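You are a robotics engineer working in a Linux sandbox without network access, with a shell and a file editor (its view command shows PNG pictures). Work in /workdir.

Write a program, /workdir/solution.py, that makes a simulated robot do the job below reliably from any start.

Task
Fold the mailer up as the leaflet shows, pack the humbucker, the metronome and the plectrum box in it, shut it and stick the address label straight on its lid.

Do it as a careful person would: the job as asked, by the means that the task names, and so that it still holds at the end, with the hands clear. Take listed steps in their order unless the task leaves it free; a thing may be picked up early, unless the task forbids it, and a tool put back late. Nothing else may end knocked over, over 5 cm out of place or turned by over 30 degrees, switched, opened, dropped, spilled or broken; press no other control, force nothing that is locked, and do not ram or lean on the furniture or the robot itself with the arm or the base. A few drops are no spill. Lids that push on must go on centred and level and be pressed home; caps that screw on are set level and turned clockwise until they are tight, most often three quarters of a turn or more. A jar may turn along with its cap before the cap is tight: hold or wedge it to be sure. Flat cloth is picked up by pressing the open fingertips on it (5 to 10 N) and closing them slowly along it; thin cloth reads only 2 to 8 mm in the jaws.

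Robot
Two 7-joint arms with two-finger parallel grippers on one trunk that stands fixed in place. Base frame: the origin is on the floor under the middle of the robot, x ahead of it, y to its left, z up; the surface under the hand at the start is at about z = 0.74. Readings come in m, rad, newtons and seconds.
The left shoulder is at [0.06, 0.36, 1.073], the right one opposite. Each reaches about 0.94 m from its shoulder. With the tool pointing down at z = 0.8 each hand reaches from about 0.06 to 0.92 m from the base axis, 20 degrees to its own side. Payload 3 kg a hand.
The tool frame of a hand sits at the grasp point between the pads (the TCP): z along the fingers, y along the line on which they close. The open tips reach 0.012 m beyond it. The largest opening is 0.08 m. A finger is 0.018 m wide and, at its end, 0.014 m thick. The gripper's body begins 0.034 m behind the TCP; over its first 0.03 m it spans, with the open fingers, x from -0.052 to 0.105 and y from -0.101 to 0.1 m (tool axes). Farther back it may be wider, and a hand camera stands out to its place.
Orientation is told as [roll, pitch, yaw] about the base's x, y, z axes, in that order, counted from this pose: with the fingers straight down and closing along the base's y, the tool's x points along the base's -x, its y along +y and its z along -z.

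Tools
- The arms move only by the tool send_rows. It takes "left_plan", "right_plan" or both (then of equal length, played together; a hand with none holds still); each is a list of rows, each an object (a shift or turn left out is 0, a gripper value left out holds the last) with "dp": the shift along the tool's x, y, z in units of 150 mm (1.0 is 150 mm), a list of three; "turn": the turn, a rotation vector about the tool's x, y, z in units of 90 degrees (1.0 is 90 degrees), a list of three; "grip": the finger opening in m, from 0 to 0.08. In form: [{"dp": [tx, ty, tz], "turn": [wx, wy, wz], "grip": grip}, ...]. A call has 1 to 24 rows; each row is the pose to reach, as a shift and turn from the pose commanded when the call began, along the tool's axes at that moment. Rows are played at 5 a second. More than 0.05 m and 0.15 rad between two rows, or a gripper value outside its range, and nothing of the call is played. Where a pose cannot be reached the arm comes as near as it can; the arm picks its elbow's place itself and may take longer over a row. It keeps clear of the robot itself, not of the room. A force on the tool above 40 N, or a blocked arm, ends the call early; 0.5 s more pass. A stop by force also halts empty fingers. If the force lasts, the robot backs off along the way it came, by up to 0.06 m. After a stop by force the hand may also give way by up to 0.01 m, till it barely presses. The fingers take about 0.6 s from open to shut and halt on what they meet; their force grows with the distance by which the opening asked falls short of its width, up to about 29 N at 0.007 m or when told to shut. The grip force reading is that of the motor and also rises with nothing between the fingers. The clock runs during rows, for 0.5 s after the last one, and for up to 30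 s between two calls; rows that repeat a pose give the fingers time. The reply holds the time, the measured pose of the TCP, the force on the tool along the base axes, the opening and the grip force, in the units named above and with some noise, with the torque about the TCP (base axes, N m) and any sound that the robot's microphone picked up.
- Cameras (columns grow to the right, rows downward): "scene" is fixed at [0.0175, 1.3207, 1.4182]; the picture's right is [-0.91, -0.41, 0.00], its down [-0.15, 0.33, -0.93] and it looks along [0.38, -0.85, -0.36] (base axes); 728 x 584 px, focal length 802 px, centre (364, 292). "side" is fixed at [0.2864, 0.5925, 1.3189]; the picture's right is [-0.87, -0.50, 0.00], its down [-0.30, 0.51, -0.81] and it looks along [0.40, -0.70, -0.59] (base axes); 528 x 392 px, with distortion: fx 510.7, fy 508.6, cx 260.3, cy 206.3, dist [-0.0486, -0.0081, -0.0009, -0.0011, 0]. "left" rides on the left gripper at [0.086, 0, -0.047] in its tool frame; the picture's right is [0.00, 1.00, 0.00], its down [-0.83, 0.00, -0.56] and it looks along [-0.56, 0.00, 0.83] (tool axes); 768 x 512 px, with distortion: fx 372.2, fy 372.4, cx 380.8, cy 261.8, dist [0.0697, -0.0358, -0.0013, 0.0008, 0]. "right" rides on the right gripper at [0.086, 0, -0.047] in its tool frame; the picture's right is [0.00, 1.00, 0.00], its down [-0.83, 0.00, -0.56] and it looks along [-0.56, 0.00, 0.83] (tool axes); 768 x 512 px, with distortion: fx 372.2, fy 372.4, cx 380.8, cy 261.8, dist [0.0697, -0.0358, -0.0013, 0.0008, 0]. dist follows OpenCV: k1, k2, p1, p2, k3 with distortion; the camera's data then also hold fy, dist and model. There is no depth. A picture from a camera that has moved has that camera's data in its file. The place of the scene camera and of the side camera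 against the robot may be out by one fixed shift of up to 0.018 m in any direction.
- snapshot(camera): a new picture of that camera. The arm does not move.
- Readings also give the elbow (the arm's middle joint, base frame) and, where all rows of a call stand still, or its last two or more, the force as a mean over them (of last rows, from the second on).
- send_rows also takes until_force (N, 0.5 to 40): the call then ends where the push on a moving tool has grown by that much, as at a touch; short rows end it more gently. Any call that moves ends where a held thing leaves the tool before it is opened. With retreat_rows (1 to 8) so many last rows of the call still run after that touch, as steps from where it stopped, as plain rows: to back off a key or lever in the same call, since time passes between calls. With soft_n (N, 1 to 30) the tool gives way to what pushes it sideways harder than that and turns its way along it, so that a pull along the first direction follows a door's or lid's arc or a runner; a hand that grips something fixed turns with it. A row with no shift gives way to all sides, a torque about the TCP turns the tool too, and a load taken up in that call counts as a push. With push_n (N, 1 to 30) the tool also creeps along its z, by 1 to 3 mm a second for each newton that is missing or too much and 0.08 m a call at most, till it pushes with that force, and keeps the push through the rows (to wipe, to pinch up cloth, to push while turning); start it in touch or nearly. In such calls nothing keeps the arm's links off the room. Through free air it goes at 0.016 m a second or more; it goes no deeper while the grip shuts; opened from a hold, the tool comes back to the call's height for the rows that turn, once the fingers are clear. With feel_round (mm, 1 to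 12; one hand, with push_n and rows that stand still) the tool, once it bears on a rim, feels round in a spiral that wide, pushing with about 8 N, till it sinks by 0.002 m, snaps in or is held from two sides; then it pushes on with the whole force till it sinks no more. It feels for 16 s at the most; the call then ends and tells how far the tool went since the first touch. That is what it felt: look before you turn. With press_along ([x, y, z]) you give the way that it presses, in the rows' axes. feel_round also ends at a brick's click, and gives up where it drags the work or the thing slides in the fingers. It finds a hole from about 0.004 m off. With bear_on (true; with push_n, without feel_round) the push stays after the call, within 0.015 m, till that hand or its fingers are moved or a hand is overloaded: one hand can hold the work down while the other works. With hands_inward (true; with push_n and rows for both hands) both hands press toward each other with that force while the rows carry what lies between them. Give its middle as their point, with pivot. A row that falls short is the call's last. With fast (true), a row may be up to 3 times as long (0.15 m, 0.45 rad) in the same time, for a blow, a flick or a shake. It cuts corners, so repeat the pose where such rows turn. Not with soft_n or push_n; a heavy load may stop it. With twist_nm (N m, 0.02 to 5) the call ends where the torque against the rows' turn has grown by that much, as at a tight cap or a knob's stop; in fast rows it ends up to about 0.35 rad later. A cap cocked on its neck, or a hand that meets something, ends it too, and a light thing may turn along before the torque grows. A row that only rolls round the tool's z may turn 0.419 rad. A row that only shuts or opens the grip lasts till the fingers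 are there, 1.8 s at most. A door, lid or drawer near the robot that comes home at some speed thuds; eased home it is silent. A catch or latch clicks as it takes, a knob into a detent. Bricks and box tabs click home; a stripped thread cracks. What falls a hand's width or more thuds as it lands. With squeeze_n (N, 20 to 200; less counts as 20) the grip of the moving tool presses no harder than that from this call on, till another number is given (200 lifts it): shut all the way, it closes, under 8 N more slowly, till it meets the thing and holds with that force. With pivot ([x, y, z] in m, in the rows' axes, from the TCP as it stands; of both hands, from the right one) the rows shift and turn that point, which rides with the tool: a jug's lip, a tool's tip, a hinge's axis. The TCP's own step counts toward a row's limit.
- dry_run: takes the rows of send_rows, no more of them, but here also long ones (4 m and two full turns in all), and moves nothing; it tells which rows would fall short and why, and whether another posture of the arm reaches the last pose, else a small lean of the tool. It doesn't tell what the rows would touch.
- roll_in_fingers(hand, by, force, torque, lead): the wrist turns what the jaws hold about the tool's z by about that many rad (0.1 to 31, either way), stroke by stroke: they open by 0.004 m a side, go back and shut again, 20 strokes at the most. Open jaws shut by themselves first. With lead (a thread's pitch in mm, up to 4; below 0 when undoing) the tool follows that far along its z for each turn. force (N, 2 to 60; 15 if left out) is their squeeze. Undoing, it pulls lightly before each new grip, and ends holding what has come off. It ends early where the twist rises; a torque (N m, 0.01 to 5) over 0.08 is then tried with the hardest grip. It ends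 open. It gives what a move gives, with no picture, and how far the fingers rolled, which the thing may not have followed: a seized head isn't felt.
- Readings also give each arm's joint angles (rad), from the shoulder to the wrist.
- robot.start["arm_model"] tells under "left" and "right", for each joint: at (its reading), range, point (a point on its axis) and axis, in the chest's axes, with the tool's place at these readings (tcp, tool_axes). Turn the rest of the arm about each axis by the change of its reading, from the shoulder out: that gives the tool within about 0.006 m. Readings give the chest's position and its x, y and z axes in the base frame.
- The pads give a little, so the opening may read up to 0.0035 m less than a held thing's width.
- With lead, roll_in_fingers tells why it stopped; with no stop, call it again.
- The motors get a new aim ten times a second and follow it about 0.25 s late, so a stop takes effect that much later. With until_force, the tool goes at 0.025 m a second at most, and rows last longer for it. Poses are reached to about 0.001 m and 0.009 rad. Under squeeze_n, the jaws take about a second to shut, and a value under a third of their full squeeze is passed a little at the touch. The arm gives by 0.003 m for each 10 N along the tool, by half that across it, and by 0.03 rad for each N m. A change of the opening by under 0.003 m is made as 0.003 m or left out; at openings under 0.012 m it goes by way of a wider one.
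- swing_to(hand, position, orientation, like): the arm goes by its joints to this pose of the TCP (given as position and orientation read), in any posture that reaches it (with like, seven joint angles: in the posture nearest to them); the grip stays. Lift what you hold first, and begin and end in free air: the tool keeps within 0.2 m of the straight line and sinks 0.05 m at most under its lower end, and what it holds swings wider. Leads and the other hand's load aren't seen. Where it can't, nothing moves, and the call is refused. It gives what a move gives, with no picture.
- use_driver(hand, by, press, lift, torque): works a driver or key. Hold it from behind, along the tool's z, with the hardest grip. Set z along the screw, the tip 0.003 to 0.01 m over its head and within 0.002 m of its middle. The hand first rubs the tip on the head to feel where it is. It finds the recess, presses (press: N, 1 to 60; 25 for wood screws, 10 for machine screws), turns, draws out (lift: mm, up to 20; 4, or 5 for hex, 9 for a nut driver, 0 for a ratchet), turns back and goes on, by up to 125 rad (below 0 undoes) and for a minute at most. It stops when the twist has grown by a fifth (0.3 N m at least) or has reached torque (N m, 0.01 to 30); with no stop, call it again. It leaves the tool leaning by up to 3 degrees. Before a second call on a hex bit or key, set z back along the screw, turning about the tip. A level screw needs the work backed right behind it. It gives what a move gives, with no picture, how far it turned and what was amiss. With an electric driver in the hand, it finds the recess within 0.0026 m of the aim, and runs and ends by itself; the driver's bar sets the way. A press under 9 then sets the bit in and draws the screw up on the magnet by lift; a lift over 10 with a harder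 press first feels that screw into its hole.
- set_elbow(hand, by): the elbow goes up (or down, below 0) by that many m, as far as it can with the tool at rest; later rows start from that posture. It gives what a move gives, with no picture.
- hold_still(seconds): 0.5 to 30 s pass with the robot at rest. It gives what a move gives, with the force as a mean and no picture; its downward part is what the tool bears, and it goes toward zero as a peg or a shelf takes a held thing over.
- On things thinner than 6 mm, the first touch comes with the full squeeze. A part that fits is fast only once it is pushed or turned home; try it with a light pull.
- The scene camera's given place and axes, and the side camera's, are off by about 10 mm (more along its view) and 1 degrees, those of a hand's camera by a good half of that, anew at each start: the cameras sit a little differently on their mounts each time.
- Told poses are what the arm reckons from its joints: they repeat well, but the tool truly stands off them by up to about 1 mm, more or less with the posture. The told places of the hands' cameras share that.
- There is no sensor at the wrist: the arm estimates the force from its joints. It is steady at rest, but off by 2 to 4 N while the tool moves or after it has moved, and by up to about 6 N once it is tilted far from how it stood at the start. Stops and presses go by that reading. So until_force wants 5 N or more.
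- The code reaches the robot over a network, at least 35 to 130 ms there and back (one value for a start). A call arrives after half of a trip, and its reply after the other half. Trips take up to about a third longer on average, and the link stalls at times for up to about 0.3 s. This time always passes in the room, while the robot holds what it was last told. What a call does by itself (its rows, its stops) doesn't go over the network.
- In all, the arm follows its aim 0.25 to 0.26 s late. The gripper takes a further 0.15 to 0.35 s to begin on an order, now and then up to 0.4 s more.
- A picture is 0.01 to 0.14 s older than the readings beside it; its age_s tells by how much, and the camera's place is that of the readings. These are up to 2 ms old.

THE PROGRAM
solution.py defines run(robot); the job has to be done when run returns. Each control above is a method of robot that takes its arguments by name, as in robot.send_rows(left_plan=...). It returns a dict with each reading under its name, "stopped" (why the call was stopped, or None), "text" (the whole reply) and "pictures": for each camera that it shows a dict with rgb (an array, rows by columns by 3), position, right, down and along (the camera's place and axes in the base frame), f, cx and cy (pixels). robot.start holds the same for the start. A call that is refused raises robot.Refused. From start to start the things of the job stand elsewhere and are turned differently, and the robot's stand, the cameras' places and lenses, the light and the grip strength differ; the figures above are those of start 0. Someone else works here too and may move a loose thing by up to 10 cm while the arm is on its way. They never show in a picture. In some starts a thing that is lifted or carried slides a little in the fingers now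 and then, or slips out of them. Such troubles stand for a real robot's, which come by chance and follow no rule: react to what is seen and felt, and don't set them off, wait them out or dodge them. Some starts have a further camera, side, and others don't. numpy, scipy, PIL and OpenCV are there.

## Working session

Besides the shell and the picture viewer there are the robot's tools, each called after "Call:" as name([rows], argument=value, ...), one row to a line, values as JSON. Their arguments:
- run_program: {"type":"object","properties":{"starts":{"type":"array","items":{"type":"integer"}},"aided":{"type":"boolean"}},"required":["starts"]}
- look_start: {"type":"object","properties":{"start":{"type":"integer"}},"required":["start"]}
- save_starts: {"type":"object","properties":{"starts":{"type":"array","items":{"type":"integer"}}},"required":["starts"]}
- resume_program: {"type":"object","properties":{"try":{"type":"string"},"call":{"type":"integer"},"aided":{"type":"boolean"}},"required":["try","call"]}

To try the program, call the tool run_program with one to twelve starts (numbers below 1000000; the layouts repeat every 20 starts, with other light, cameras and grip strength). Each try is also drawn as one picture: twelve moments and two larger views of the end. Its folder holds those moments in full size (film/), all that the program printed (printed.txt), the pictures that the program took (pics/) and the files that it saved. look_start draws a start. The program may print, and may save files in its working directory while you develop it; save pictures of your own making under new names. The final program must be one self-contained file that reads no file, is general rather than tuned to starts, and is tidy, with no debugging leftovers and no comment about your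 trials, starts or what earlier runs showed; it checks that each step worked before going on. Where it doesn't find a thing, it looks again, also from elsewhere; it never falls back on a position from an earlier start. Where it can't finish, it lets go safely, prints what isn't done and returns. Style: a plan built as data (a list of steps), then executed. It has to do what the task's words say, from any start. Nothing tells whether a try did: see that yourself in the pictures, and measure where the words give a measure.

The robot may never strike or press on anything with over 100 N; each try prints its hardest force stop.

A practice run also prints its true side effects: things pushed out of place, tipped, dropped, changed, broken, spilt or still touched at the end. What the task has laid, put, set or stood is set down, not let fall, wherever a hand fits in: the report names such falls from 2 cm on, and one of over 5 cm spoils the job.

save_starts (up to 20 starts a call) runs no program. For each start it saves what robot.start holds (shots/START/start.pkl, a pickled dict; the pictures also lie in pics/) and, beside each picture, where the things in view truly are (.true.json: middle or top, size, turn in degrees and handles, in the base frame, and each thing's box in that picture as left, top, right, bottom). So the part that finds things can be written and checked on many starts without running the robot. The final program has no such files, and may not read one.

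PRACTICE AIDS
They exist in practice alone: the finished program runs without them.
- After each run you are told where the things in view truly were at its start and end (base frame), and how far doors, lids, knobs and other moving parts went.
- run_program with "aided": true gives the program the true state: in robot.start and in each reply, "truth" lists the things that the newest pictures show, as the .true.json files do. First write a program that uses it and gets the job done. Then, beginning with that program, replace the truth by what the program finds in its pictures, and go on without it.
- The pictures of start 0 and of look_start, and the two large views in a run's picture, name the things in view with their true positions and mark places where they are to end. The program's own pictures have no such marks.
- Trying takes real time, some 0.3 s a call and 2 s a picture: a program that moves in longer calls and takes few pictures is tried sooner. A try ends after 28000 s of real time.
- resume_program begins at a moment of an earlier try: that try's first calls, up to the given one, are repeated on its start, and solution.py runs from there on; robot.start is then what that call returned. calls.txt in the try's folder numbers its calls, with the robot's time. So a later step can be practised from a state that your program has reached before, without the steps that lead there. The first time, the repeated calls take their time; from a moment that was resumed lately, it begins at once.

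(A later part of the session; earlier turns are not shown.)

Call:
run_program(starts=[27,29,36,22,43,50,71,94], aided=true)

```text
start 27: the program ran to its end; ended at 141 s after 103 calls; force stops 3, the hardest at 40 N; side effects: none; picture: runs/067_start27/film.png
truly, at the start (base frame, m): mailer middle [0.446, -0.116, 0.741], turned -113.0 degrees; humbucker middle [0.549, 0.197, 0.75], turned 87.0 degrees; mailer inside top [0.449, -0.118, 0.743], turned -113.0 degrees; metronome middle [0.435, 0.356, 0.749], turned 5.0 degrees; plectrum box middle [0.611, 0.312, 0.749], turned -25.0 degrees; address label middle [0.581, -0.386, 0.816], turned -61.0 degrees; mailer right back ear middle [0.471, -0.254, 0.741], turned to 0.0 degrees (shut 90.0, open 0.0); mailer right outer wall middle [0.397, -0.232, 0.741], turned to -0.0 degrees (shut 90.0, open 0.0); mailer right lid wing middle [0.547, -0.274, 0.741], turned to 0.0 degrees (shut 90.0, open 0.0); mailer right wall top middle [0.386, -0.259, 0.741], turned to -0.0 degrees (shut 90.0, open 0.0); mailer back wall middle [0.518, -0.147, 0.741], turned to -0.0 degrees (shut 90.0, open 0.0); mailer right inner wall middle [0.374, -0.286, 0.741], turned to 0.0 degrees (shut 90.0, open 0.0); mailer lid middle [0.588, -0.176, 0.741], turned to -0.0 degrees (shut 90.0, open 0.0); label feeder middle [0.628, -0.36, 0.777], turned -61.0 degrees; power plug middle [0.537, 0.401, 0.745], turned 90.0 degrees; mailer right front ear middle [0.33, -0.195, 0.741], turned to -0.0 degrees (shut 90.0, open 0.0)
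truly, at the end (base frame, m): mailer middle [0.446, -0.116, 0.741], turned -113.0 degrees; humbucker middle [0.549, 0.197, 0.75], turned 87.0 degrees; mailer inside top [0.449, -0.118, 0.743], turned -113.0 degrees; metronome middle [0.435, 0.356, 0.749], turned 5.0 degrees; plectrum box middle [0.618, 0.303, 0.749], turned -25.0 degrees; address label middle [0.581, -0.386, 0.816], turned -61.0 degrees; mailer right back ear middle [0.471, -0.254, 0.741], turned to 0.0 degrees (shut 90.0, open 0.0); mailer right lid wing middle [0.547, -0.274, 0.741], turned to 0.0 degrees (shut 90.0, open 0.0); mailer right outer wall middle [0.397, -0.232, 0.741], turned to -0.0 degrees (shut 90.0, open 0.0); mailer right wall top middle [0.386, -0.259, 0.741], turned to -0.0 degrees (shut 90.0, open 0.0); mailer back wall middle [0.518, -0.147, 0.741], turned to -0.0 degrees (shut 90.0, open 0.0); mailer right inner wall middle [0.374, -0.286, 0.741], turned to 0.0 degrees (shut 90.0, open 0.0); mailer lid middle [0.588, -0.176, 0.741], turned to -0.0 degrees (shut 90.0, open 0.0); label feeder middle [0.628, -0.36, 0.777], turned -61.0 degrees; mailer right front ear middle [0.33, -0.195, 0.741], turned to -0.0 degrees (shut 90.0, open 0.0); power plug middle [0.537, 0.401, 0.745], turned 90.0 degrees
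truly, parts that move: mailer right back ear turns from 90 (shut) to 0 (open) degrees: 0 at the start, 0 to 0 on the way, 0 at the end; mailer right outer wall turns from 90 (shut) to 0 (open) degrees: -0 at the start, -0 to -0 on the way, -0 at the end; mailer right lid wing turns from 90 (shut) to 0 (open) degrees: 0 at the start, 0 to 0 on the way, 0 at the end; mailer right wall top turns from 90 (shut) to 0 (open) degrees: -0 at the start, -0 to -0 on the way, -0 at the end; mailer back wall turns from 90 (shut) to 0 (open) degrees: -0 at the start, -0 to -0 on the way, -0 at the end; mailer right inner wall turns from 90 (shut) to 0 (open) degrees: 0 at the start, 0 to 0 on the way, 0 at the end; mailer lid turns from 90 (shut) to 0 (open) degrees: -0 at the start, -0 to -0 on the way, -0 at the end; mailer right front ear turns from 90 (shut) to 0 (open) degrees: -0 at the start, -0 to -0 on the way, -0 at the end

start 29: the program ran to its end; ended at 583 s after 333 calls; force stops 0; side effects: none; picture: runs/067_start29/film.png
truly, at the start (base frame, m): mailer middle [0.509, -0.061, 0.741], turned 40.0 degrees; humbucker middle [0.526, 0.279, 0.75], turned -17.0 degrees; mailer inside top [0.507, -0.058, 0.743], turned 40.0 degrees; metronome middle [0.417, 0.269, 0.749], turned -151.0 degrees; plectrum box middle [0.742, 0.317, 0.749], turned -160.0 degrees; address label middle [0.631, -0.321, 0.816], turned -90.0 degrees; label feeder middle [0.684, -0.321, 0.777], turned -90.0 degrees; mailer front wall middle [0.56, -0.12, 0.741], turned to 0.0 degrees (shut 90.0, open 0.0); power plug middle [0.587, 0.451, 0.745], turned 90.0 degrees; power plug middle [0.587, 0.493, 0.745], turned 90.0 degrees; mailer right front ear middle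 [0.648, -0.043, 0.741], turned to -0.0 degrees (shut 90.0, open 0.0); mailer left front ear middle [0.47, -0.195, 0.741], turned to -0.0 degrees (shut 90.0, open 0.0); power lead middle [0.475, 0.472, 0.742]; patch plug middle [0.594, 0.537, 0.746], turned 90.0 degrees; leaflet middle [0.909, -0.086, 0.873], turned -93.0 degrees; patch plug middle [0.594, 0.579, 0.746], turned 90.0 degrees
truly, at the end (base frame, m): mailer middle [0.511, 0.009, 0.741], turned -90.0 degrees; humbucker middle [0.511, 0.4, 0.75], turned -8.0 degrees; mailer inside top [0.515, 0.009, 0.743], turned -90.0 degrees; metronome middle [0.409, 0.298, 0.749], turned 83.0 degrees; plectrum box middle [0.742, 0.317, 0.749], turned -160.0 degrees; address label middle [0.631, -0.321, 0.816], turned -90.0 degrees; mailer left lid wing middle [0.57, 0.115, 0.845], turned to 0.0 degrees (shut 90.0, open 0.0); mailer right lid wing middle [0.57, -0.097, 0.845], turned to 0.1 degrees (shut 90.0, open 0.0); mailer tuck flap middle [0.569, 0.009, 0.917], turned to 1.3 degrees (shut 90.0, open 0.0); mailer left inner wall middle [0.511, 0.116, 0.799], turned to 69.8 degrees (shut 90.0, open 0.0); mailer left wall top middle [0.511, 0.14, 0.787], turned to 38.5 degrees (shut 90.0, open 0.0); mailer lid middle [0.57, 0.009, 0.844], turned to 9.1 degrees (shut 90.0, open 0.0); mailer right back ear middle [0.566, -0.108, 0.766], turned to -0.8 degrees (shut 90.0, open 0.0); mailer left back ear middle [0.544, 0.107, 0.77], turned to 81.6 degrees (shut 90.0, open 0.0); mailer left outer wall middle [0.511, 0.124, 0.762], turned to 51.5 degrees (shut 90.0, open 0.0); mailer left front ear middle [0.477, 0.105, 0.77], turned to 86.1 degrees (shut 90.0, open 0.0)
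truly, parts that move: mailer front wall turns from 90 (shut) to 0 (open) degrees: 0 at the start, -2.4 to 134.8 on the way, 79.9 at the end; mailer right front ear turns from 90 (shut) to 0 (open) degrees: -0 at the start, -0.1 to 1.4 on the way, 0.2 at the end; mailer left front ear turns from 90 (shut) to 0 (open) degrees: -0 at the start, -1 to 151.5 on the way, 86.1 at the end; mailer right outer wall turns from 90 (shut) to 0 (open) degrees: -0 at the start, -0.1 to 2.6 on the way, 0.6 at the end; mailer left outer wall turns from 90 (shut) to 0 (open) degrees: -0 at the start, -0.7 to 90.6 on the way, 51.5 at the end; mailer right lid wing turns from 90 (shut) to 0 (open) degrees: 0 at the start, 0 to 0.1 on the way, 0.1 at the end; mailer right wall top turns from 90 (shut) to 0 (open) degrees: -0 at the start, -0 to 1.5 on the way, 1.1 at the end; mailer tuck flap turns from 90 (shut) to 0 (open) degrees: -0 at the start, -0 to 1.6 on the way, 1.3 at the end

start 36: the program ran to its end; ended at 671 s after 376 calls; force stops 0; side effects: none; picture: runs/067_start36/film.png
truly, at the start (base frame, m): mailer middle [0.567, -0.014, 0.741], turned 96.0 degrees; humbucker middle [0.402, 0.231, 0.75], turned -131.0 degrees; mailer inside top [0.563, -0.014, 0.743], turned 96.0 degrees; metronome middle [0.55, 0.338, 0.749], turned 68.0 degrees; plectrum box middle [0.652, 0.233, 0.749], turned -86.0 degrees; address label middle [0.423, -0.272, 0.816], turned -91.0 degrees; power plug middle [0.537, 0.401, 0.745], turned 90.0 degrees; power plug middle [0.537, 0.443, 0.745], turned 90.0 degrees; mailer right inner wall middle [0.549, 0.169, 0.741], turned to 0.0 degrees (shut 90.0, open 0.0); patch plug middle [0.544, 0.487, 0.746],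 turned 90.0 degrees; mailer right wall top middle [0.552, 0.14, 0.741], turned to -0.0 degrees (shut 90.0, open 0.0); label feeder middle [0.476, -0.273, 0.777], turned -91.0 degrees; power lead middle [0.425, 0.422, 0.742]; mailer left inner wall middle [0.585, -0.197, 0.741], turned to 0.0 degrees (shut 90.0, open 0.0); mailer right front ear middle [0.632, 0.11, 0.741], turned to -0.0 degrees (shut 90.0, open 0.0); mailer right outer wall middle [0.555, 0.11, 0.741], turned to -0.0 degrees (shut 90.0, open 0.0)
truly, at the end (base frame, m): mailer middle [0.511, 0.015, 0.741], turned -90.0 degrees; humbucker middle [0.382, 0.331, 0.75], turned -165.0 degrees; mailer inside top [0.515, 0.015, 0.743], turned -90.0 degrees; metronome middle [0.57, 0.36, 0.749], turned -7.0 degrees; plectrum box middle [0.712, 0.25, 0.749], turned -53.0 degrees; address label middle [0.423, -0.272, 0.816], turned -91.0 degrees; mailer right lid wing middle [0.575, -0.091, 0.844], turned to 0.0 degrees (shut 90.0, open 0.0); mailer left lid wing middle [0.575, 0.121, 0.844], turned to 0.1 degrees (shut 90.0, open 0.0); mailer tuck flap middle [0.582, 0.015, 0.916], turned to -4.0 degrees (shut 90.0, open 0.0); mailer left inner wall middle [0.511, 0.122, 0.799], turned to 68.8 degrees (shut 90.0, open 0.0); mailer lid middle [0.575, 0.015, 0.844], turned to 5.0 degrees (shut 90.0, open 0.0); mailer left wall top middle [0.511, 0.146, 0.787], turned to 39.6 degrees (shut 90.0, open 0.0); mailer right back ear middle [0.567, -0.102, 0.766], turned to -0.7 degrees (shut 90.0, open 0.0); label feeder middle [0.476, -0.273, 0.777], turned -91.0 degrees; mailer left back ear middle [0.545, 0.114, 0.77], turned to 80.1 degrees (shut 90.0, open 0.0); mailer left outer wall middle [0.511, 0.13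, 0.762], turned to 51.5 degrees (shut 90.0, open 0.0)
truly, parts that move: mailer right inner wall turns from 90 (shut) to 0 (open) degrees: 0 at the start, 0 to 1.4 on the way, 0.8 at the end; mailer right wall top turns from 90 (shut) to 0 (open) degrees: -0 at the start, -0 to 1.7 on the way, 0.7 at the end; mailer left inner wall turns from 90 (shut) to 0 (open) degrees: 0 at the start, 0 to 117.4 on the way, 68.8 at the end; mailer right front ear turns from 90 (shut) to 0 (open) degrees: -0 at the start, -0 to 1.5 on the way, 0.1 at the end; mailer right outer wall turns from 90 (shut) to 0 (open) degrees: -0 at the start, -0 to 2.6 on the way, 0.7 at the end; mailer left wall top turns from 90 (shut) to 0 (open) degrees: -0 at the start, -0.7 to 71.5 on the way, 39.6 at the end; mailer left outer wall turns from 90 (shut) to 0 (open) degrees: -0 at the start, -0.3 to 90.6 on the way, 51.5 at the end; mailer left front ear turns from 90 (shut) to 0 (open) degrees: -0 at the start, -0.4 to 151.7 on the way, 84.9 at the end

start 22: the program ran to its end; ended at 1434 s after 898 calls; force stops 5, the hardest at 44 N; side effects: none; picture: runs/067_start22/film.png
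truly, at the start (base frame, m): mailer middle [0.535, -0.042, 0.741], turned 113.0 degrees; humbucker middle [0.409, 0.287, 0.75], turned -94.0 degrees; mailer inside top [0.531, -0.044, 0.743], turned 113.0 degrees; metronome middle [0.547, 0.25, 0.749], turned -79.0 degrees; plectrum box middle [0.701, 0.053, 0.749], turned -112.0 degrees; address label middle [0.676, -0.323, 0.816], turned -82.0 degrees; mailer left back ear middle [0.511, -0.18, 0.741], turned to 0.0 degrees (shut 90.0, open 0.0); mailer left lid wing middle [0.434, -0.201, 0.741], turned to 0.0 degrees (shut 90.0, open 0.0); mailer back wall middle [0.463, -0.073, 0.741], turned to -0.0 degrees (shut 90.0, open 0.0); mailer left outer wall middle [0.584, -0.157, 0.741], turned to -0.0 degrees (shut 90.0, open 0.0); mailer lid middle [0.393, -0.103, 0.741], turned to -0.0 degrees (shut 90.0, open 0.0); mailer left wall top middle [0.596, -0.184, 0.741], turned to -0.0 degrees (shut 90.0, open 0.0); power lead middle [0.475, 0.372, 0.742]; mailer right inner wall middle [0.461, 0.127, 0.741], turned to 0.0 degrees (shut 90.0, open 0.0); mailer left inner wall middle [0.608, -0.211, 0.741], turned to -0.0 degrees (shut 90.0, open 0.0); power plug middle [0.587, 0.351, 0.745], turned 90.0 degrees
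truly, at the end (base frame, m): mailer middle [0.522, 0.06, 0.741], turned -98.0 degrees; humbucker middle [0.521, 0.06, 0.753], turned -8.0 degrees; mailer inside top [0.526, 0.059, 0.743], turned -98.0 degrees; metronome middle [0.534, 0.107, 0.752], turned -10.0 degrees; plectrum box middle [0.514, 0.004, 0.752], turned -6.0 degrees; address label middle [0.519, 0.045, 0.794], turned -98.0 degrees; mailer right wall top middle [0.508, -0.035, 0.795], turned to 81.5 degrees (shut 90.0, open 0.0); mailer right outer wall middle [0.508, -0.038, 0.768], turned to 89.5 degrees (shut 90.0, open 0.0); mailer right lid wing middle [0.51, -0.027, 0.773], turned to 88.8 degrees (shut 90.0, open 0.0); mailer right inner wall middle [0.509, -0.031, 0.77], turned to 97.6 degrees (shut 90.0, open 0.0); mailer right front ear middle [0.479, -0.03, 0.767], turned to 89.4 degrees (shut 90.0, open 0.0); mailer right back ear middle [0.537, -0.039, 0.766], turned to 89.5 degrees (shut 90.0, open 0.0); mailer lid middle [0.522, 0.06, 0.792], turned to 91.4 degrees (shut 90.0, open 0.0); patch plug middle [0.594, 0.437, 0.746], turned 90.0 degrees; patch plug middle [0.594, 0.479, 0.746], turned 90.0 degrees; power plug middle [0.587, 0.393, 0.745], turned 90.0 degrees
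truly, parts that move: mailer left back ear turns from 90 (shut) to 0 (open) degrees: 0 at the start, -4.7 to 140.5 on the way, 89.4 at the end; mailer left lid wing turns from 90 (shut) to 0 (open) degrees: 0 at the start, -0.2 to 149 on the way, 88.8 at the end; mailer back wall turns from 90 (shut) to 0 (open) degrees: -0 at the start, -0 to 91.5 on the way, 91.2 at the end; mailer left outer wall turns from 90 (shut) to 0 (open) degrees: -0 at the start, -0.2 to 90.6 on the way, 89.5 at the end; mailer lid turns from 90 (shut) to 0 (open) degrees: -0 at the start, -0 to 91.5 on the way, 91.4 at the end; mailer left wall top turns from 90 (shut) to 0 (open) degrees: -0 at the start, -0.6 to 95.5 on the way, 93.4 at the end; mailer right inner wall turns from 90 (shut) to 0 (open) degrees: 0 at the start, 0 to 106.1 on the way, 97.6 at the end; mailer left inner wall turns from 90 (shut) to 0 (open) degrees: -0 at the start, -0 to 118.5 on the way, 85.8 at the end

start 43: the program ran to its end; ended at 449 s after 266 calls; force stops 0; side effects: none; picture: runs/067_start43/film.png
truly, at the start (base frame, m): mailer middle [0.458, -0.035, 0.741], turned -88.0 degrees; humbucker middle [0.415, 0.229, 0.75], turned -148.0 degrees; mailer inside top [0.462, -0.035, 0.743], turned -88.0 degrees; metronome middle [0.59, 0.279, 0.749], turned -172.0 degrees; plectrum box middle [0.541, 0.181, 0.749], turned 37.0 degrees; address label middle [0.454, -0.343, 0.816], turned -96.0 degrees; power plug middle [0.537, 0.451, 0.745], turned 90.0 degrees; label feeder middle [0.506, -0.349, 0.777], turned -96.0 degrees; power plug middle [0.537, 0.493, 0.745], turned 90.0 degrees; mailer right back ear middle [0.538, -0.15, 0.741], turned to 0.0 degrees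 (shut 90.0, open 0.0); mailer right lid wing middle [0.617, -0.136, 0.741], turned to 0.0 degrees (shut 90.0, open 0.0); mailer right inner wall middle [0.464, -0.219, 0.741], turned to 0.0 degrees (shut 90.0, open 0.0); power lead middle [0.425, 0.472, 0.742]; mailer right wall top middle [0.463, -0.19, 0.741], turned to -0.0 degrees (shut 90.0, open 0.0); mailer right outer wall middle [0.462, -0.16, 0.741], turned to -0.0 degrees (shut 90.0, open 0.0); mailer left inner wall middle [0.451, 0.148, 0.741], turned to 0.0 degrees (shut 90.0, open 0.0)
truly, at the end (base frame, m): mailer middle [0.506, 0.016, 0.741], turned -91.0 degrees; humbucker middle [0.38, 0.311, 0.75], turned -143.0 degrees; mailer inside top [0.51, 0.016, 0.743], turned -91.0 degrees; metronome middle [0.591, 0.36, 0.749], turned -165.0 degrees; plectrum box middle [0.691, 0.27, 0.749], turned -75.0 degrees; address label middle [0.454, -0.343, 0.816], turned -96.0 degrees; mailer right lid wing middle [0.573, -0.091, 0.844], turned to 0.1 degrees (shut 90.0, open 0.0); mailer left lid wing middle [0.576, 0.121, 0.844], turned to 0.0 degrees (shut 90.0, open 0.0); mailer tuck flap middle [0.58, 0.015, 0.915], turned to 1.4 degrees (shut 90.0, open 0.0); mailer left inner wall middle [0.508, 0.125, 0.802], turned to 64.6 degrees (shut 90.0, open 0.0); mailer left wall top middle [0.508, 0.147, 0.786], turned to 34.9 degrees (shut 90.0, open 0.0); mailer lid middle [0.574, 0.015, 0.843], turned to 7.7 degrees (shut 90.0, open 0.0); mailer right back ear middle [0.562, -0.102, 0.766], turned to -0.8 degrees (shut 90.0, open 0.0); mailer left back ear middle [0.543, 0.113, 0.771], turned to 81.0 degrees (shut 90.0, open 0.0); mailer left outer wall middle [0.508, 0.131, 0.762], turned to 51.1 degrees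 (shut 90.0, open 0.0); mailer left front ear middle [0.474, 0.112, 0.77], turned to 86.3 degrees (shut 90.0, open 0.0)
truly, parts that move: mailer right back ear turns from 90 (shut) to 0 (open) degrees: 0 at the start, -1 to 0.1 on the way, -0.8 at the end; mailer right lid wing turns from 90 (shut) to 0 (open) degrees: 0 at the start, 0 to 0.1 on the way, 0.1 at the end; mailer right inner wall turns from 90 (shut) to 0 (open) degrees: 0 at the start, 0 to 1.4 on the way, 1.2 at the end; mailer right wall top turns from 90 (shut) to 0 (open) degrees: -0 at the start, -0 to 1.8 on the way, 1.1 at the end; mailer right outer wall turns from 90 (shut) to 0 (open) degrees: -0 at the start, -0 to 2.6 on the way, 0.7 at the end; mailer left inner wall turns from 90 (shut) to 0 (open) degrees: 0 at the start, -0.1 to 114 on the way, 64.6 at the end; mailer left wall top turns from 90 (shut) to 0 (open) degrees: -0 at the start, -0.7 to 67.8 on the way, 34.9 at the end; mailer left outer wall turns from 90 (shut) to 0 (open) degrees: -0 at the start, -0.2 to 90.6 on the way, 51.1 at the end

start 50: the program ran to its end; ended at 502 s after 308 calls; force stops 1, the hardest at 40 N; side effects: none; picture: runs/067_start50/film.png
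truly, at the start (base frame, m): mailer middle [0.551, -0.023, 0.741], turned -121.0 degrees; humbucker middle [0.472, 0.196, 0.75], turned 29.0 degrees; mailer inside top [0.555, -0.025, 0.743], turned -121.0 degrees; metronome middle [0.501, 0.335, 0.749], turned 74.0 degrees; plectrum box middle [0.65, 0.274, 0.749], turned -156.0 degrees; address label middle [0.629, -0.36, 0.816], turned -70.0 degrees; mailer right back ear middle [0.555, -0.163, 0.741], turned to 0.0 degrees (shut 90.0, open 0.0); power plug middle [0.587, 0.451, 0.745], turned 90.0 degrees; mailer back wall middle [0.618, -0.064, 0.741], turned to -0.0 degrees (shut 90.0, open 0.0); mailer right lid wing middle [0.628, -0.195, 0.741], turned to 0.0 degrees (shut 90.0, open 0.0); mailer right outer wall middle [0.486, -0.13, 0.741], turned to -0.0 degrees (shut 90.0, open 0.0); power plug middle [0.587, 0.493, 0.745], turned 90.0 degrees; mailer right wall top middle [0.47, -0.155, 0.741], turned to -0.0 degrees (shut 90.0, open 0.0); mailer lid middle [0.683, -0.104, 0.741], turned to -0.0 degrees (shut 90.0, open 0.0); mailer right inner wall middle [0.455, -0.18, 0.741], turned to 0.0 degrees (shut 90.0, open 0.0); power lead middle [0.475, 0.472, 0.742]
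truly, at the end (base frame, m): mailer middle [0.512, 0.01, 0.741], turned -90.0 degrees; humbucker middle [0.409, 0.307, 0.75], turned -97.0 degrees; mailer inside top [0.516, 0.01, 0.743], turned -90.0 degrees; metronome middle [0.56, 0.359, 0.749], turned 82.0 degrees; plectrum box middle [0.69, 0.268, 0.749], turned 82.0 degrees; address label middle [0.629, -0.36, 0.816], turned -70.0 degrees; mailer right lid wing middle [0.572, -0.097, 0.844], turned to 0.0 degrees (shut 90.0, open 0.0); mailer left lid wing middle [0.573, 0.116, 0.844], turned to 0.0 degrees (shut 90.0, open 0.0); mailer tuck flap middle [0.572, 0.009, 0.916], turned to 1.3 degrees (shut 90.0, open 0.0); mailer left inner wall middle [0.512, 0.116, 0.798], turned to 70.5 degrees (shut 90.0, open 0.0); mailer left wall top middle [0.512, 0.141, 0.787], turned to 38.3 degrees (shut 90.0, open 0.0); mailer lid middle [0.572, 0.009, 0.844], turned to 10.0 degrees (shut 90.0, open 0.0); mailer right back ear middle [0.568, -0.108, 0.766], turned to -1.0 degrees (shut 90.0, open 0.0); mailer left back ear middle [0.546, 0.108, 0.77], turned to 80.8 degrees (shut 90.0, open 0.0); mailer left outer wall middle [0.512, 0.124, 0.762], turned to 51.8 degrees (shut 90.0, open 0.0); mailer left front ear middle [0.478, 0.106, 0.77], turned to 86.8 degrees (shut 90.0, open 0.0)
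truly, parts that move: mailer right back ear turns from 90 (shut) to 0 (open) degrees: 0 at the start, -1.2 to 0.1 on the way, -1 at the end; mailer back wall turns from 90 (shut) to 0 (open) degrees: -0 at the start, -0.2 to 80.9 on the way, 80.2 at the end; mailer right lid wing turns from 90 (shut) to 0 (open) degrees: 0 at the start, 0 to 0.1 on the way, 0 at the end; mailer right outer wall turns from 90 (shut) to 0 (open) degrees: -0 at the start, -0 to 2.6 on the way, 0.7 at the end; mailer right wall top turns from 90 (shut) to 0 (open) degrees: -0 at the start, -0 to 1.5 on the way, 1.2 at the end; mailer lid turns from 90 (shut) to 0 (open) degrees: -0 at the start, -0 to 25.3 on the way, 10 at the end; mailer right inner wall turns from 90 (shut) to 0 (open) degrees: 0 at the start, 0 to 1.2 on the way, 1.1 at the end; mailer right front ear turns from 90 (shut) to 0 (open) degrees: -0 at the start, -0.5 to 1 on the way, -0.2 at the end

start 71: the program ran to its end; ended at 468 s after 283 calls; force stops 0; side effects: none; picture: runs/067_start71/film.png
truly, at the start (base frame, m): mailer middle [0.375, 0.01, 0.741], turned -116.0 degrees; humbucker middle [0.59, 0.361, 0.75], turned 70.0 degrees; mailer inside top [0.378, 0.008, 0.743], turned -116.0 degrees; metronome middle [0.535, 0.266, 0.749], turned -12.0 degrees; plectrum box middle [0.439, 0.265, 0.749], turned -18.0 degrees; address label middle [0.543, -0.342, 0.816], turned -123.0 degrees; leaflet middle [0.792, -0.112, 0.873], turned -90.0 degrees; power plug middle [0.487, 0.451, 0.745], turned 90.0 degrees; power plug middle [0.487, 0.493, 0.745], turned 90.0 degrees; mailer left inner wall middle [0.454, 0.176, 0.741], turned to 0.0 degrees (shut 90.0, open 0.0);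 mailer left wall top middle [0.442, 0.15, 0.741], turned to -0.0 degrees (shut 90.0, open 0.0); patch plug middle [0.494, 0.537, 0.746], turned 90.0 degrees; mailer tuck flap middle [0.58, -0.088, 0.741], turned to -0.0 degrees (shut 90.0, open 0.0); mailer left outer wall middle [0.429, 0.123, 0.741], turned to -0.0 degrees (shut 90.0, open 0.0); mailer left back ear middle [0.495, 0.083, 0.741], turned to 0.0 degrees (shut 90.0, open 0.0); power lead middle [0.375, 0.472, 0.742]
truly, at the end (base frame, m): mailer middle [0.304, 0.039, 0.742], turned -96.0 degrees; humbucker middle [0.591, 0.37, 0.75], turned 60.0 degrees; mailer inside top [0.308, 0.038, 0.743], turned -96.0 degrees; metronome middle [0.51, 0.4, 0.749], turned -8.0 degrees; plectrum box middle [0.41, 0.3, 0.749], turned -98.0 degrees; address label middle [0.543, -0.342, 0.816], turned -123.0 degrees; mailer left lid wing middle [0.379, 0.138, 0.844], turned to 0.0 degrees (shut 90.0, open 0.0); mailer right lid wing middle [0.359, -0.073, 0.844], turned to 0.2 degrees (shut 90.0, open 0.0); mailer tuck flap middle [0.378, 0.031, 0.916], turned to -0.2 degrees (shut 90.0, open 0.0); mailer left back ear middle [0.37, 0.15, 0.766], turned to -0.8 degrees (shut 90.0, open 0.0); mailer right back ear middle [0.348, -0.083, 0.766], turned to -0.8 degrees (shut 90.0, open 0.0); mailer lid middle [0.369, 0.032, 0.843], turned to 1.4 degrees (shut 90.0, open 0.0); mailer left inner wall middle [0.321, 0.222, 0.741], turned to 0.6 degrees (shut 90.0, open 0.0); mailer left wall top middle [0.319, 0.193, 0.742], turned to -0.6 degrees (shut 90.0, open 0.0); mailer left outer wall middle [0.316, 0.163, 0.742], turned to -0.0 degrees (shut 90.0, open 0.0); mailer right inner wall middle [0.286, -0.144, 0.742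], turned to -0.1 degrees (shut 90.0, open 0.0)
truly, parts that move: mailer left inner wall turns from 90 (shut) to 0 (open) degrees: 0 at the start, 0 to 1 on the way, 0.6 at the end; mailer left wall top turns from 90 (shut) to 0 (open) degrees: -0 at the start, -0.6 to 0.4 on the way, -0.6 at the end; mailer tuck flap turns from 90 (shut) to 0 (open) degrees: -0 at the start, -0.2 to 1.2 on the way, -0.2 at the end; mailer left outer wall turns from 90 (shut) to 0 (open) degrees: -0 at the start, -1.6 to 0.2 on the way, -0 at the end; mailer left back ear turns from 90 (shut) to 0 (open) degrees: 0 at the start, -6.3 to 0.2 on the way, -0.8 at the end; mailer left front ear turns from 90 (shut) to 0 (open) degrees: -0 at the start, -1.9 to 0.1 on the way, -1.3 at the end; mailer lid turns from 90 (shut) to 0 (open) degrees: -0 at the start, -0 to 14.6 on the way, 1.4 at the end; mailer right lid wing turns from 90 (shut) to 0 (open) degrees: 0 at the start, 0 to 0.2 on the way, 0.2 at the end

start 94: the program ran to its end; ended at 1148 s after 716 calls; force stops 0; side effects: none; picture: runs/067_start94/film.png
truly, at the start (base frame, m): mailer middle [0.583, -0.029, 0.741], turned -86.0 degrees; humbucker middle [0.738, 0.331, 0.75], turned 18.0 degrees; mailer inside top [0.587, -0.029, 0.743], turned -86.0 degrees; metronome middle [0.613, 0.271, 0.749], turned -46.0 degrees; plectrum box middle [0.704, 0.207, 0.749], turned 161.0 degrees; address label middle [0.591, -0.385, 0.816], turned -107.0 degrees; mailer right inner wall middle [0.595, -0.213, 0.741], turned to 0.0 degrees (shut 90.0, open 0.0); mailer right wall top middle [0.593, -0.184, 0.741], turned to -0.0 degrees (shut 90.0, open 0.0); mailer right outer wall middle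 [0.591, -0.154, 0.741], turned to -0.0 degrees (shut 90.0, open 0.0); mailer right front ear middle [0.515, -0.151, 0.741], turned to -0.0 degrees (shut 90.0, open 0.0); mailer right back ear middle [0.667, -0.141, 0.741], turned to 0.0 degrees (shut 90.0, open 0.0); label feeder middle [0.641, -0.4, 0.777], turned -107.0 degrees; mailer right lid wing middle [0.745, -0.125, 0.741], turned to 0.0 degrees (shut 90.0, open 0.0); mailer front wall middle [0.506, -0.034, 0.741], turned to 0.0 degrees (shut 90.0, open 0.0); mailer back wall middle [0.661, -0.024, 0.741], turned to -0.0 degrees (shut 90.0, open 0.0); mailer lid middle [0.738, -0.019, 0.741], turned to -0.0 degrees (shut 90.0, open 0.0)
truly, at the end (base frame, m): mailer middle [0.544, 0.061, 0.741], turned -89.0 degrees; humbucker middle [0.544, 0.061, 0.753], turned 0.0 degrees; mailer inside top [0.548, 0.061, 0.743], turned -89.0 degrees; metronome middle [0.549, 0.112, 0.752], turned -1.0 degrees; plectrum box middle [0.547, 0.009, 0.752], turned -178.0 degrees; address label middle [0.543, 0.046, 0.794], turned -89.0 degrees; mailer right wall top middle [0.545, -0.034, 0.794], turned to 91.5 degrees (shut 90.0, open 0.0); mailer right outer wall middle [0.545, -0.037, 0.768], turned to 89.5 degrees (shut 90.0, open 0.0); mailer right lid wing middle [0.545, -0.026, 0.773], turned to 88.8 degrees (shut 90.0, open 0.0); mailer right inner wall middle [0.545, -0.03, 0.769], turned to 87.7 degrees (shut 90.0, open 0.0); mailer right front ear middle [0.515, -0.034, 0.767], turned to 89.4 degrees (shut 90.0, open 0.0); mailer right back ear middle [0.573, -0.034, 0.766], turned to 89.4 degrees (shut 90.0, open 0.0); mailer lid middle [0.544, 0.061, 0.792], turned to 91.5 degrees (shut 90.0, open 0.0);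 power lead middle [0.575, 0.472, 0.742]; mailer front wall middle [0.492, 0.061, 0.768], turned to 89.3 degrees (shut 90.0, open 0.0); mailer tuck flap middle [0.495, 0.061, 0.767], turned to 88.0 degrees (shut 90.0, open 0.0)
truly, parts that move: mailer right inner wall turns from 90 (shut) to 0 (open) degrees: 0 at the start, 0 to 107.4 on the way, 87.7 at the end; mailer right wall top turns from 90 (shut) to 0 (open) degrees: -0 at the start, -0 to 99.3 on the way, 91.5 at the end; mailer right outer wall turns from 90 (shut) to 0 (open) degrees: -0 at the start, -0 to 90.5 on the way, 89.5 at the end; mailer right front ear turns from 90 (shut) to 0 (open) degrees: -0 at the start, -0 to 156.5 on the way, 89.4 at the end; mailer right back ear turns from 90 (shut) to 0 (open) degrees: 0 at the start, -0.9 to 145.7 on the way, 89.4 at the end; mailer right lid wing turns from 90 (shut) to 0 (open) degrees: 0 at the start, 0 to 146.7 on the way, 88.8 at the end; mailer front wall turns from 90 (shut) to 0 (open) degrees: 0 at the start, -3.2 to 134.1 on the way, 89.3 at the end; mailer back wall turns from 90 (shut) to 0 (open) degrees: -0 at the start, -0.6 to 91.5 on the way, 91.1 at the end
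```

```bash
cd /workdir; cat > pq.sh <<'EOF'
#!/bin/bash
# compact print of a run's folders
for d in runs/$1*; do echo "--- $d"; grep -v '^ *$' $d/printed.txt | grep -v '^   share' | sed -E 's/; the commanded pose is now the measured one//; s/\(the readings are from after the stop\)//; s/the force on the tool passed its limit at //; s/ (lfe|lbe|rfe|rbe|low|lwt|liw|row|rwt|riw)90\/(8[5-9]|9[0-5])//g' | cut -c1-${2:-170}; done
EOF
chmod +x pq.sh; for s in 27 29 36 43 50 71; do ./pq.sh 067_start$s | grep -v "^   humb" | grep -v "^   edge"; done
```

```text
--- runs/067_start27
== 0 find the things (call 0, t 0)
   mailer [ 445.7 -116.3 -112.9] err [-0.3 -0.3  0.1]  | 
== 1 make room (call 41, t 46)
   [50] make_room/pick/draw_clear: stopped in row 4 (left hand): 40 N 
Trouble while trying to make room: stopped in row 4 (left hand): 40 N 
   [70] make_room/pick/draw_clear: stopped in row 3 (left hand): 40 N 
Trouble while trying to make room: stopped in row 3 (left hand): 40 N 
   [90] make_room/pick/draw_clear: stopped in row 3 (left hand): 40 N 
Trouble while trying to make room: stopped in row 3 (left hand): 40 N 
   mailer [ 445.7 -116.3 -112.9] err [-0.3 -0.3  0.1]  | 
Not done: make room, lay out the blank, raise the back wall, fold the front wall, fold the back wall, fold and lock the left end, fold and lock the right end, pack the me
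--- runs/067_start29
== 0 find the things (call 0, t 0)
   mailer [508.6 -60.5  40.4] err [-0.4  0.5  0.4]  | 
== 1 make room (call 41, t 48)
   mailer [508.6 -60.5  40.4] err [-0.4  0.5  0.4]  | 
== 2 lay out the blank (call 92, t 118)
   mailer [424.9  40.7 -89.8] err [-0.1 -0.3  0.2]  | 
== 3 raise the back wall (call 182, t 287)
   mailer [421.7  41.9 -89.4] err [-0.3 -0.1 -0.4] bw25/24 | 
== 4 fold the front wall (call 202, t 323)
   mailer [425.8  41.4 -89. ] err [-5.2  0.4 -0. ] f24/nan fw79/80 bw25/23 | 
== 5 fold the back wall (call 225, t 371)
   mailer [426.6  41.  -89.6] err [-0.4 -0.   0.4] bw82/82 fw80/80 l9/9 | 
== 6 fold and lock the left end (call 245, t 429)
   mailer [510.  10. -90.] err [-1.  1.  0.] low0/52 lwt0/38 liw0/70 bw82/81 fw80/80 l9/9 lbe90/82 | 
Giving up: the mailer does not look as it should
Not done: fold and lock the left end, fold and lock the right end, pack the metronome, pack the plectrum box, pack the humbucker, fold the lid's left wing, fold the lid's
--- runs/067_start36
== 0 find the things (call 0, t 0)
   mailer [566.5 -14.4  95.6] err [-0.5 -0.4 -0.4]  | 
== 1 make room (call 41, t 48)
   mailer [566.5 -14.4  95.6] err [-0.5 -0.4 -0.4]  | 
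== 2 lay out the blank (call 98, t 127)
   mailer [374.3  40.2 270.4] err [  0.3   0.2 360.4]  | 
== 3 raise the back wall (call 224, t 370)
   mailer [371.2  40.8 271.4] err [  0.2  -0.2 360.4] bw24/24 | 
== 4 fold the front wall (call 244, t 405)
   mailer [375.1  40.  271.9] err [  0.1   0.  359.9] f1/nan fw80/80 bw25/24 | 
== 5 fold the back wall (call 267, t 454)
   mailer [369.   39.8 270.3] err [ -0.   -0.2 360.3] bw82/82 fw80/79 l7/8 | 
== 6 fold and lock the left end (call 287, t 512)
   [332] fold_end/lock_end/square_up: stopped in row 23 (left hand): the held thing left the tool
   mailer [510.  15. -90.] err [-1.  0.  0.] low0/52 lwt0/40 liw0/69 bw82/81 fw80/80 l7/5 lbe90/80 | 
Giving up: the mailer does not look as it should
Not done: fold and lock the left end, fold and lock the right end, pack the metronome, pack the plectrum box, pack the humbucker, fold the lid's left wing, fold the lid's
--- runs/067_start43
== 0 find the things (call 0, t 0)
   mailer [457.4 -35.4 -88. ] err [-0.6 -0.4 -0. ]  | 
== 1 make room (call 41, t 46)
   mailer [457.4 -35.4 -88. ] err [-0.6 -0.4 -0. ]  | 
== 2 lay out the blank (call 96, t 126)
   mailer [376.3  40.1 -90.4] err [ 0.3  0.1 -0.4]  | 
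== 3 raise the back wall (call 131, t 186)
   mailer [372.3  41.1 -90.3] err [ 0.3  0.1 -0.3] bw24/24 | 
== 4 fold the front wall (call 151, t 220)
   mailer [375.3  40.8 -89.8] err [-3.7  0.8  0.2] f24/nan fw79/80 bw24/23 | 
== 5 fold the back wall (call 174, t 268)
   mailer [374.3  41.  -90.7] err [0.3 0.  0.3] bw82/82 fw80/80 l9/9 | 
== 6 fold and lock the left end (call 194, t 326)
   [235] fold_end/lock_end/square_up/leave_front_wall: stopped in row 3 (right hand): the arm was blocked
Trouble while trying to fold and lock the left end: stopped in row 3 (right hand): the arm was blocked
   [236] back_off: stopped in row 1 (left hand): the arm was blocked (forearm on the other arm)
   mailer [500.  15. -90.] err [-6. -1.  1.] low0/51 lwt0/35 liw0/65 bw82/78 fw80/80 l9/8 lbe90/81 | 
Giving up: the mailer does not look as it should
Not done: fold and lock the left end, fold and lock the right end, pack the metronome, pack the plectrum box, pack the humbucker, fold the lid's left wing, fold the lid's
--- runs/067_start50
== 0 find the things (call 0, t 0)
   mailer [ 550.5  -23.1 -121.5] err [-0.5 -0.1 -0.5]  | 
== 1 make room (call 41, t 43)
   mailer [ 550.5  -23.1 -121.5] err [-0.5 -0.1 -0.5]  | 
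== 2 lay out the blank (call 96, t 121)
   [109] lay_out_blank/move: stopped in row 18 (right hand): 40 N 
Trouble while trying to lay out the blank: stopped in row 18 (right hand): 40 N 
   mailer [425.   39.9 -89. ] err [-0.  -0.1 -0. ]  | lbe/20
== 3 raise the back wall (call 157, t 220)
   mailer [422.7  42.1 -87.1] err [-0.3  0.1 -0.1] bw25/24 | lbe/20
== 4 fold the front wall (call 177, t 252)
   mailer [426.5  41.9 -86.5] err [-4.5 -0.1  0.5] f25/nan fw79/80 bw25/24 | lbe/20
== 5 fold the back wall (call 200, t 299)
   mailer [426.  42. -87.] err [-1.  0. -0.] bw82/81 fw80/80 l9/10 | lbe/6
== 6 fold and lock the left end (call 220, t 355)
   mailer [510.  10. -90.] err [-2.  0.  0.] low0/52 lwt0/38 liw0/70 bw82/80 fw80/80 l9/10 lbe90/81 | 
Giving up: the mailer does not look as it should
Not done: fold and lock the left end, fold and lock the right end, pack the metronome, pack the plectrum box, pack the humbucker, fold the lid's left wing, fold the lid's
--- runs/067_start71
== 0 find the things (call 0, t 0)
   mailer [ 374.4    9.5 -115.6] err [-0.6 -0.5  0.4]  | 
== 1 make room (call 41, t 46)
   mailer [ 374.4    9.5 -115.6] err [-0.6 -0.5  0.4]  | 
== 2 lay out the blank (call 96, t 118)
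   mailer [327.5  40.  -88.8] err [-0.5 -0.   0.2]  | 
== 3 raise the back wall (call 142, t 199)
   mailer [322.9  39.9 -88.6] err [-0.1 -0.1  0.4] bw24/24 | 
== 4 fold the front wall (call 162, t 232)
   mailer [326.8  39.8 -88.1] err [-4.2 -0.2 -0.1] f24/nan fw80/80 bw24/23 | 
== 5 fold the back wall (call 185, t 282)
   mailer [303.4  38.2 -95.4] err [-0.6 -0.8  0.6] bw80/81 fw80/80 l3/1 | 
== 6 fold and lock the left end (call 205, t 341)
   [209] fold_end/take_front_wall:  right hand out of reach, approached as far as the arm can: row 4 (row 4: joint 1, 4 at its end (1 is at the shoulder); short by 0.019 
Trouble while trying to fold and lock the left end: a pose is out of reach
   [235] fold_end/take_front_wall:  right hand out of reach, approached as far as the arm can: row 4 (row 4: joint 1, 4 at its end (1 is at the shoulder); short by 0.019 
Trouble while trying to fold and lock the left end: a pose is out of reach
   [261] fold_end/take_front_wall:  right hand out of reach, approached as far as the arm can: row 4 (row 4: joint 1, 4 at its end (1 is at the shoulder); short by 0.018 
Trouble while trying to fold and lock the left end: a pose is out of reach
   mailer [303.4  38.4 -95.5] err [-0.6 -0.6  0.5] low-0/-0 lwt1/-1 liw1/1 bw81/81 fw80/80 l1/1 | 
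Not done: fold and lock the left end, fold and lock the right end, pack the metronome, pack the plectrum box, pack the humbucker, fold the lid's left wing, fold the lid's
```

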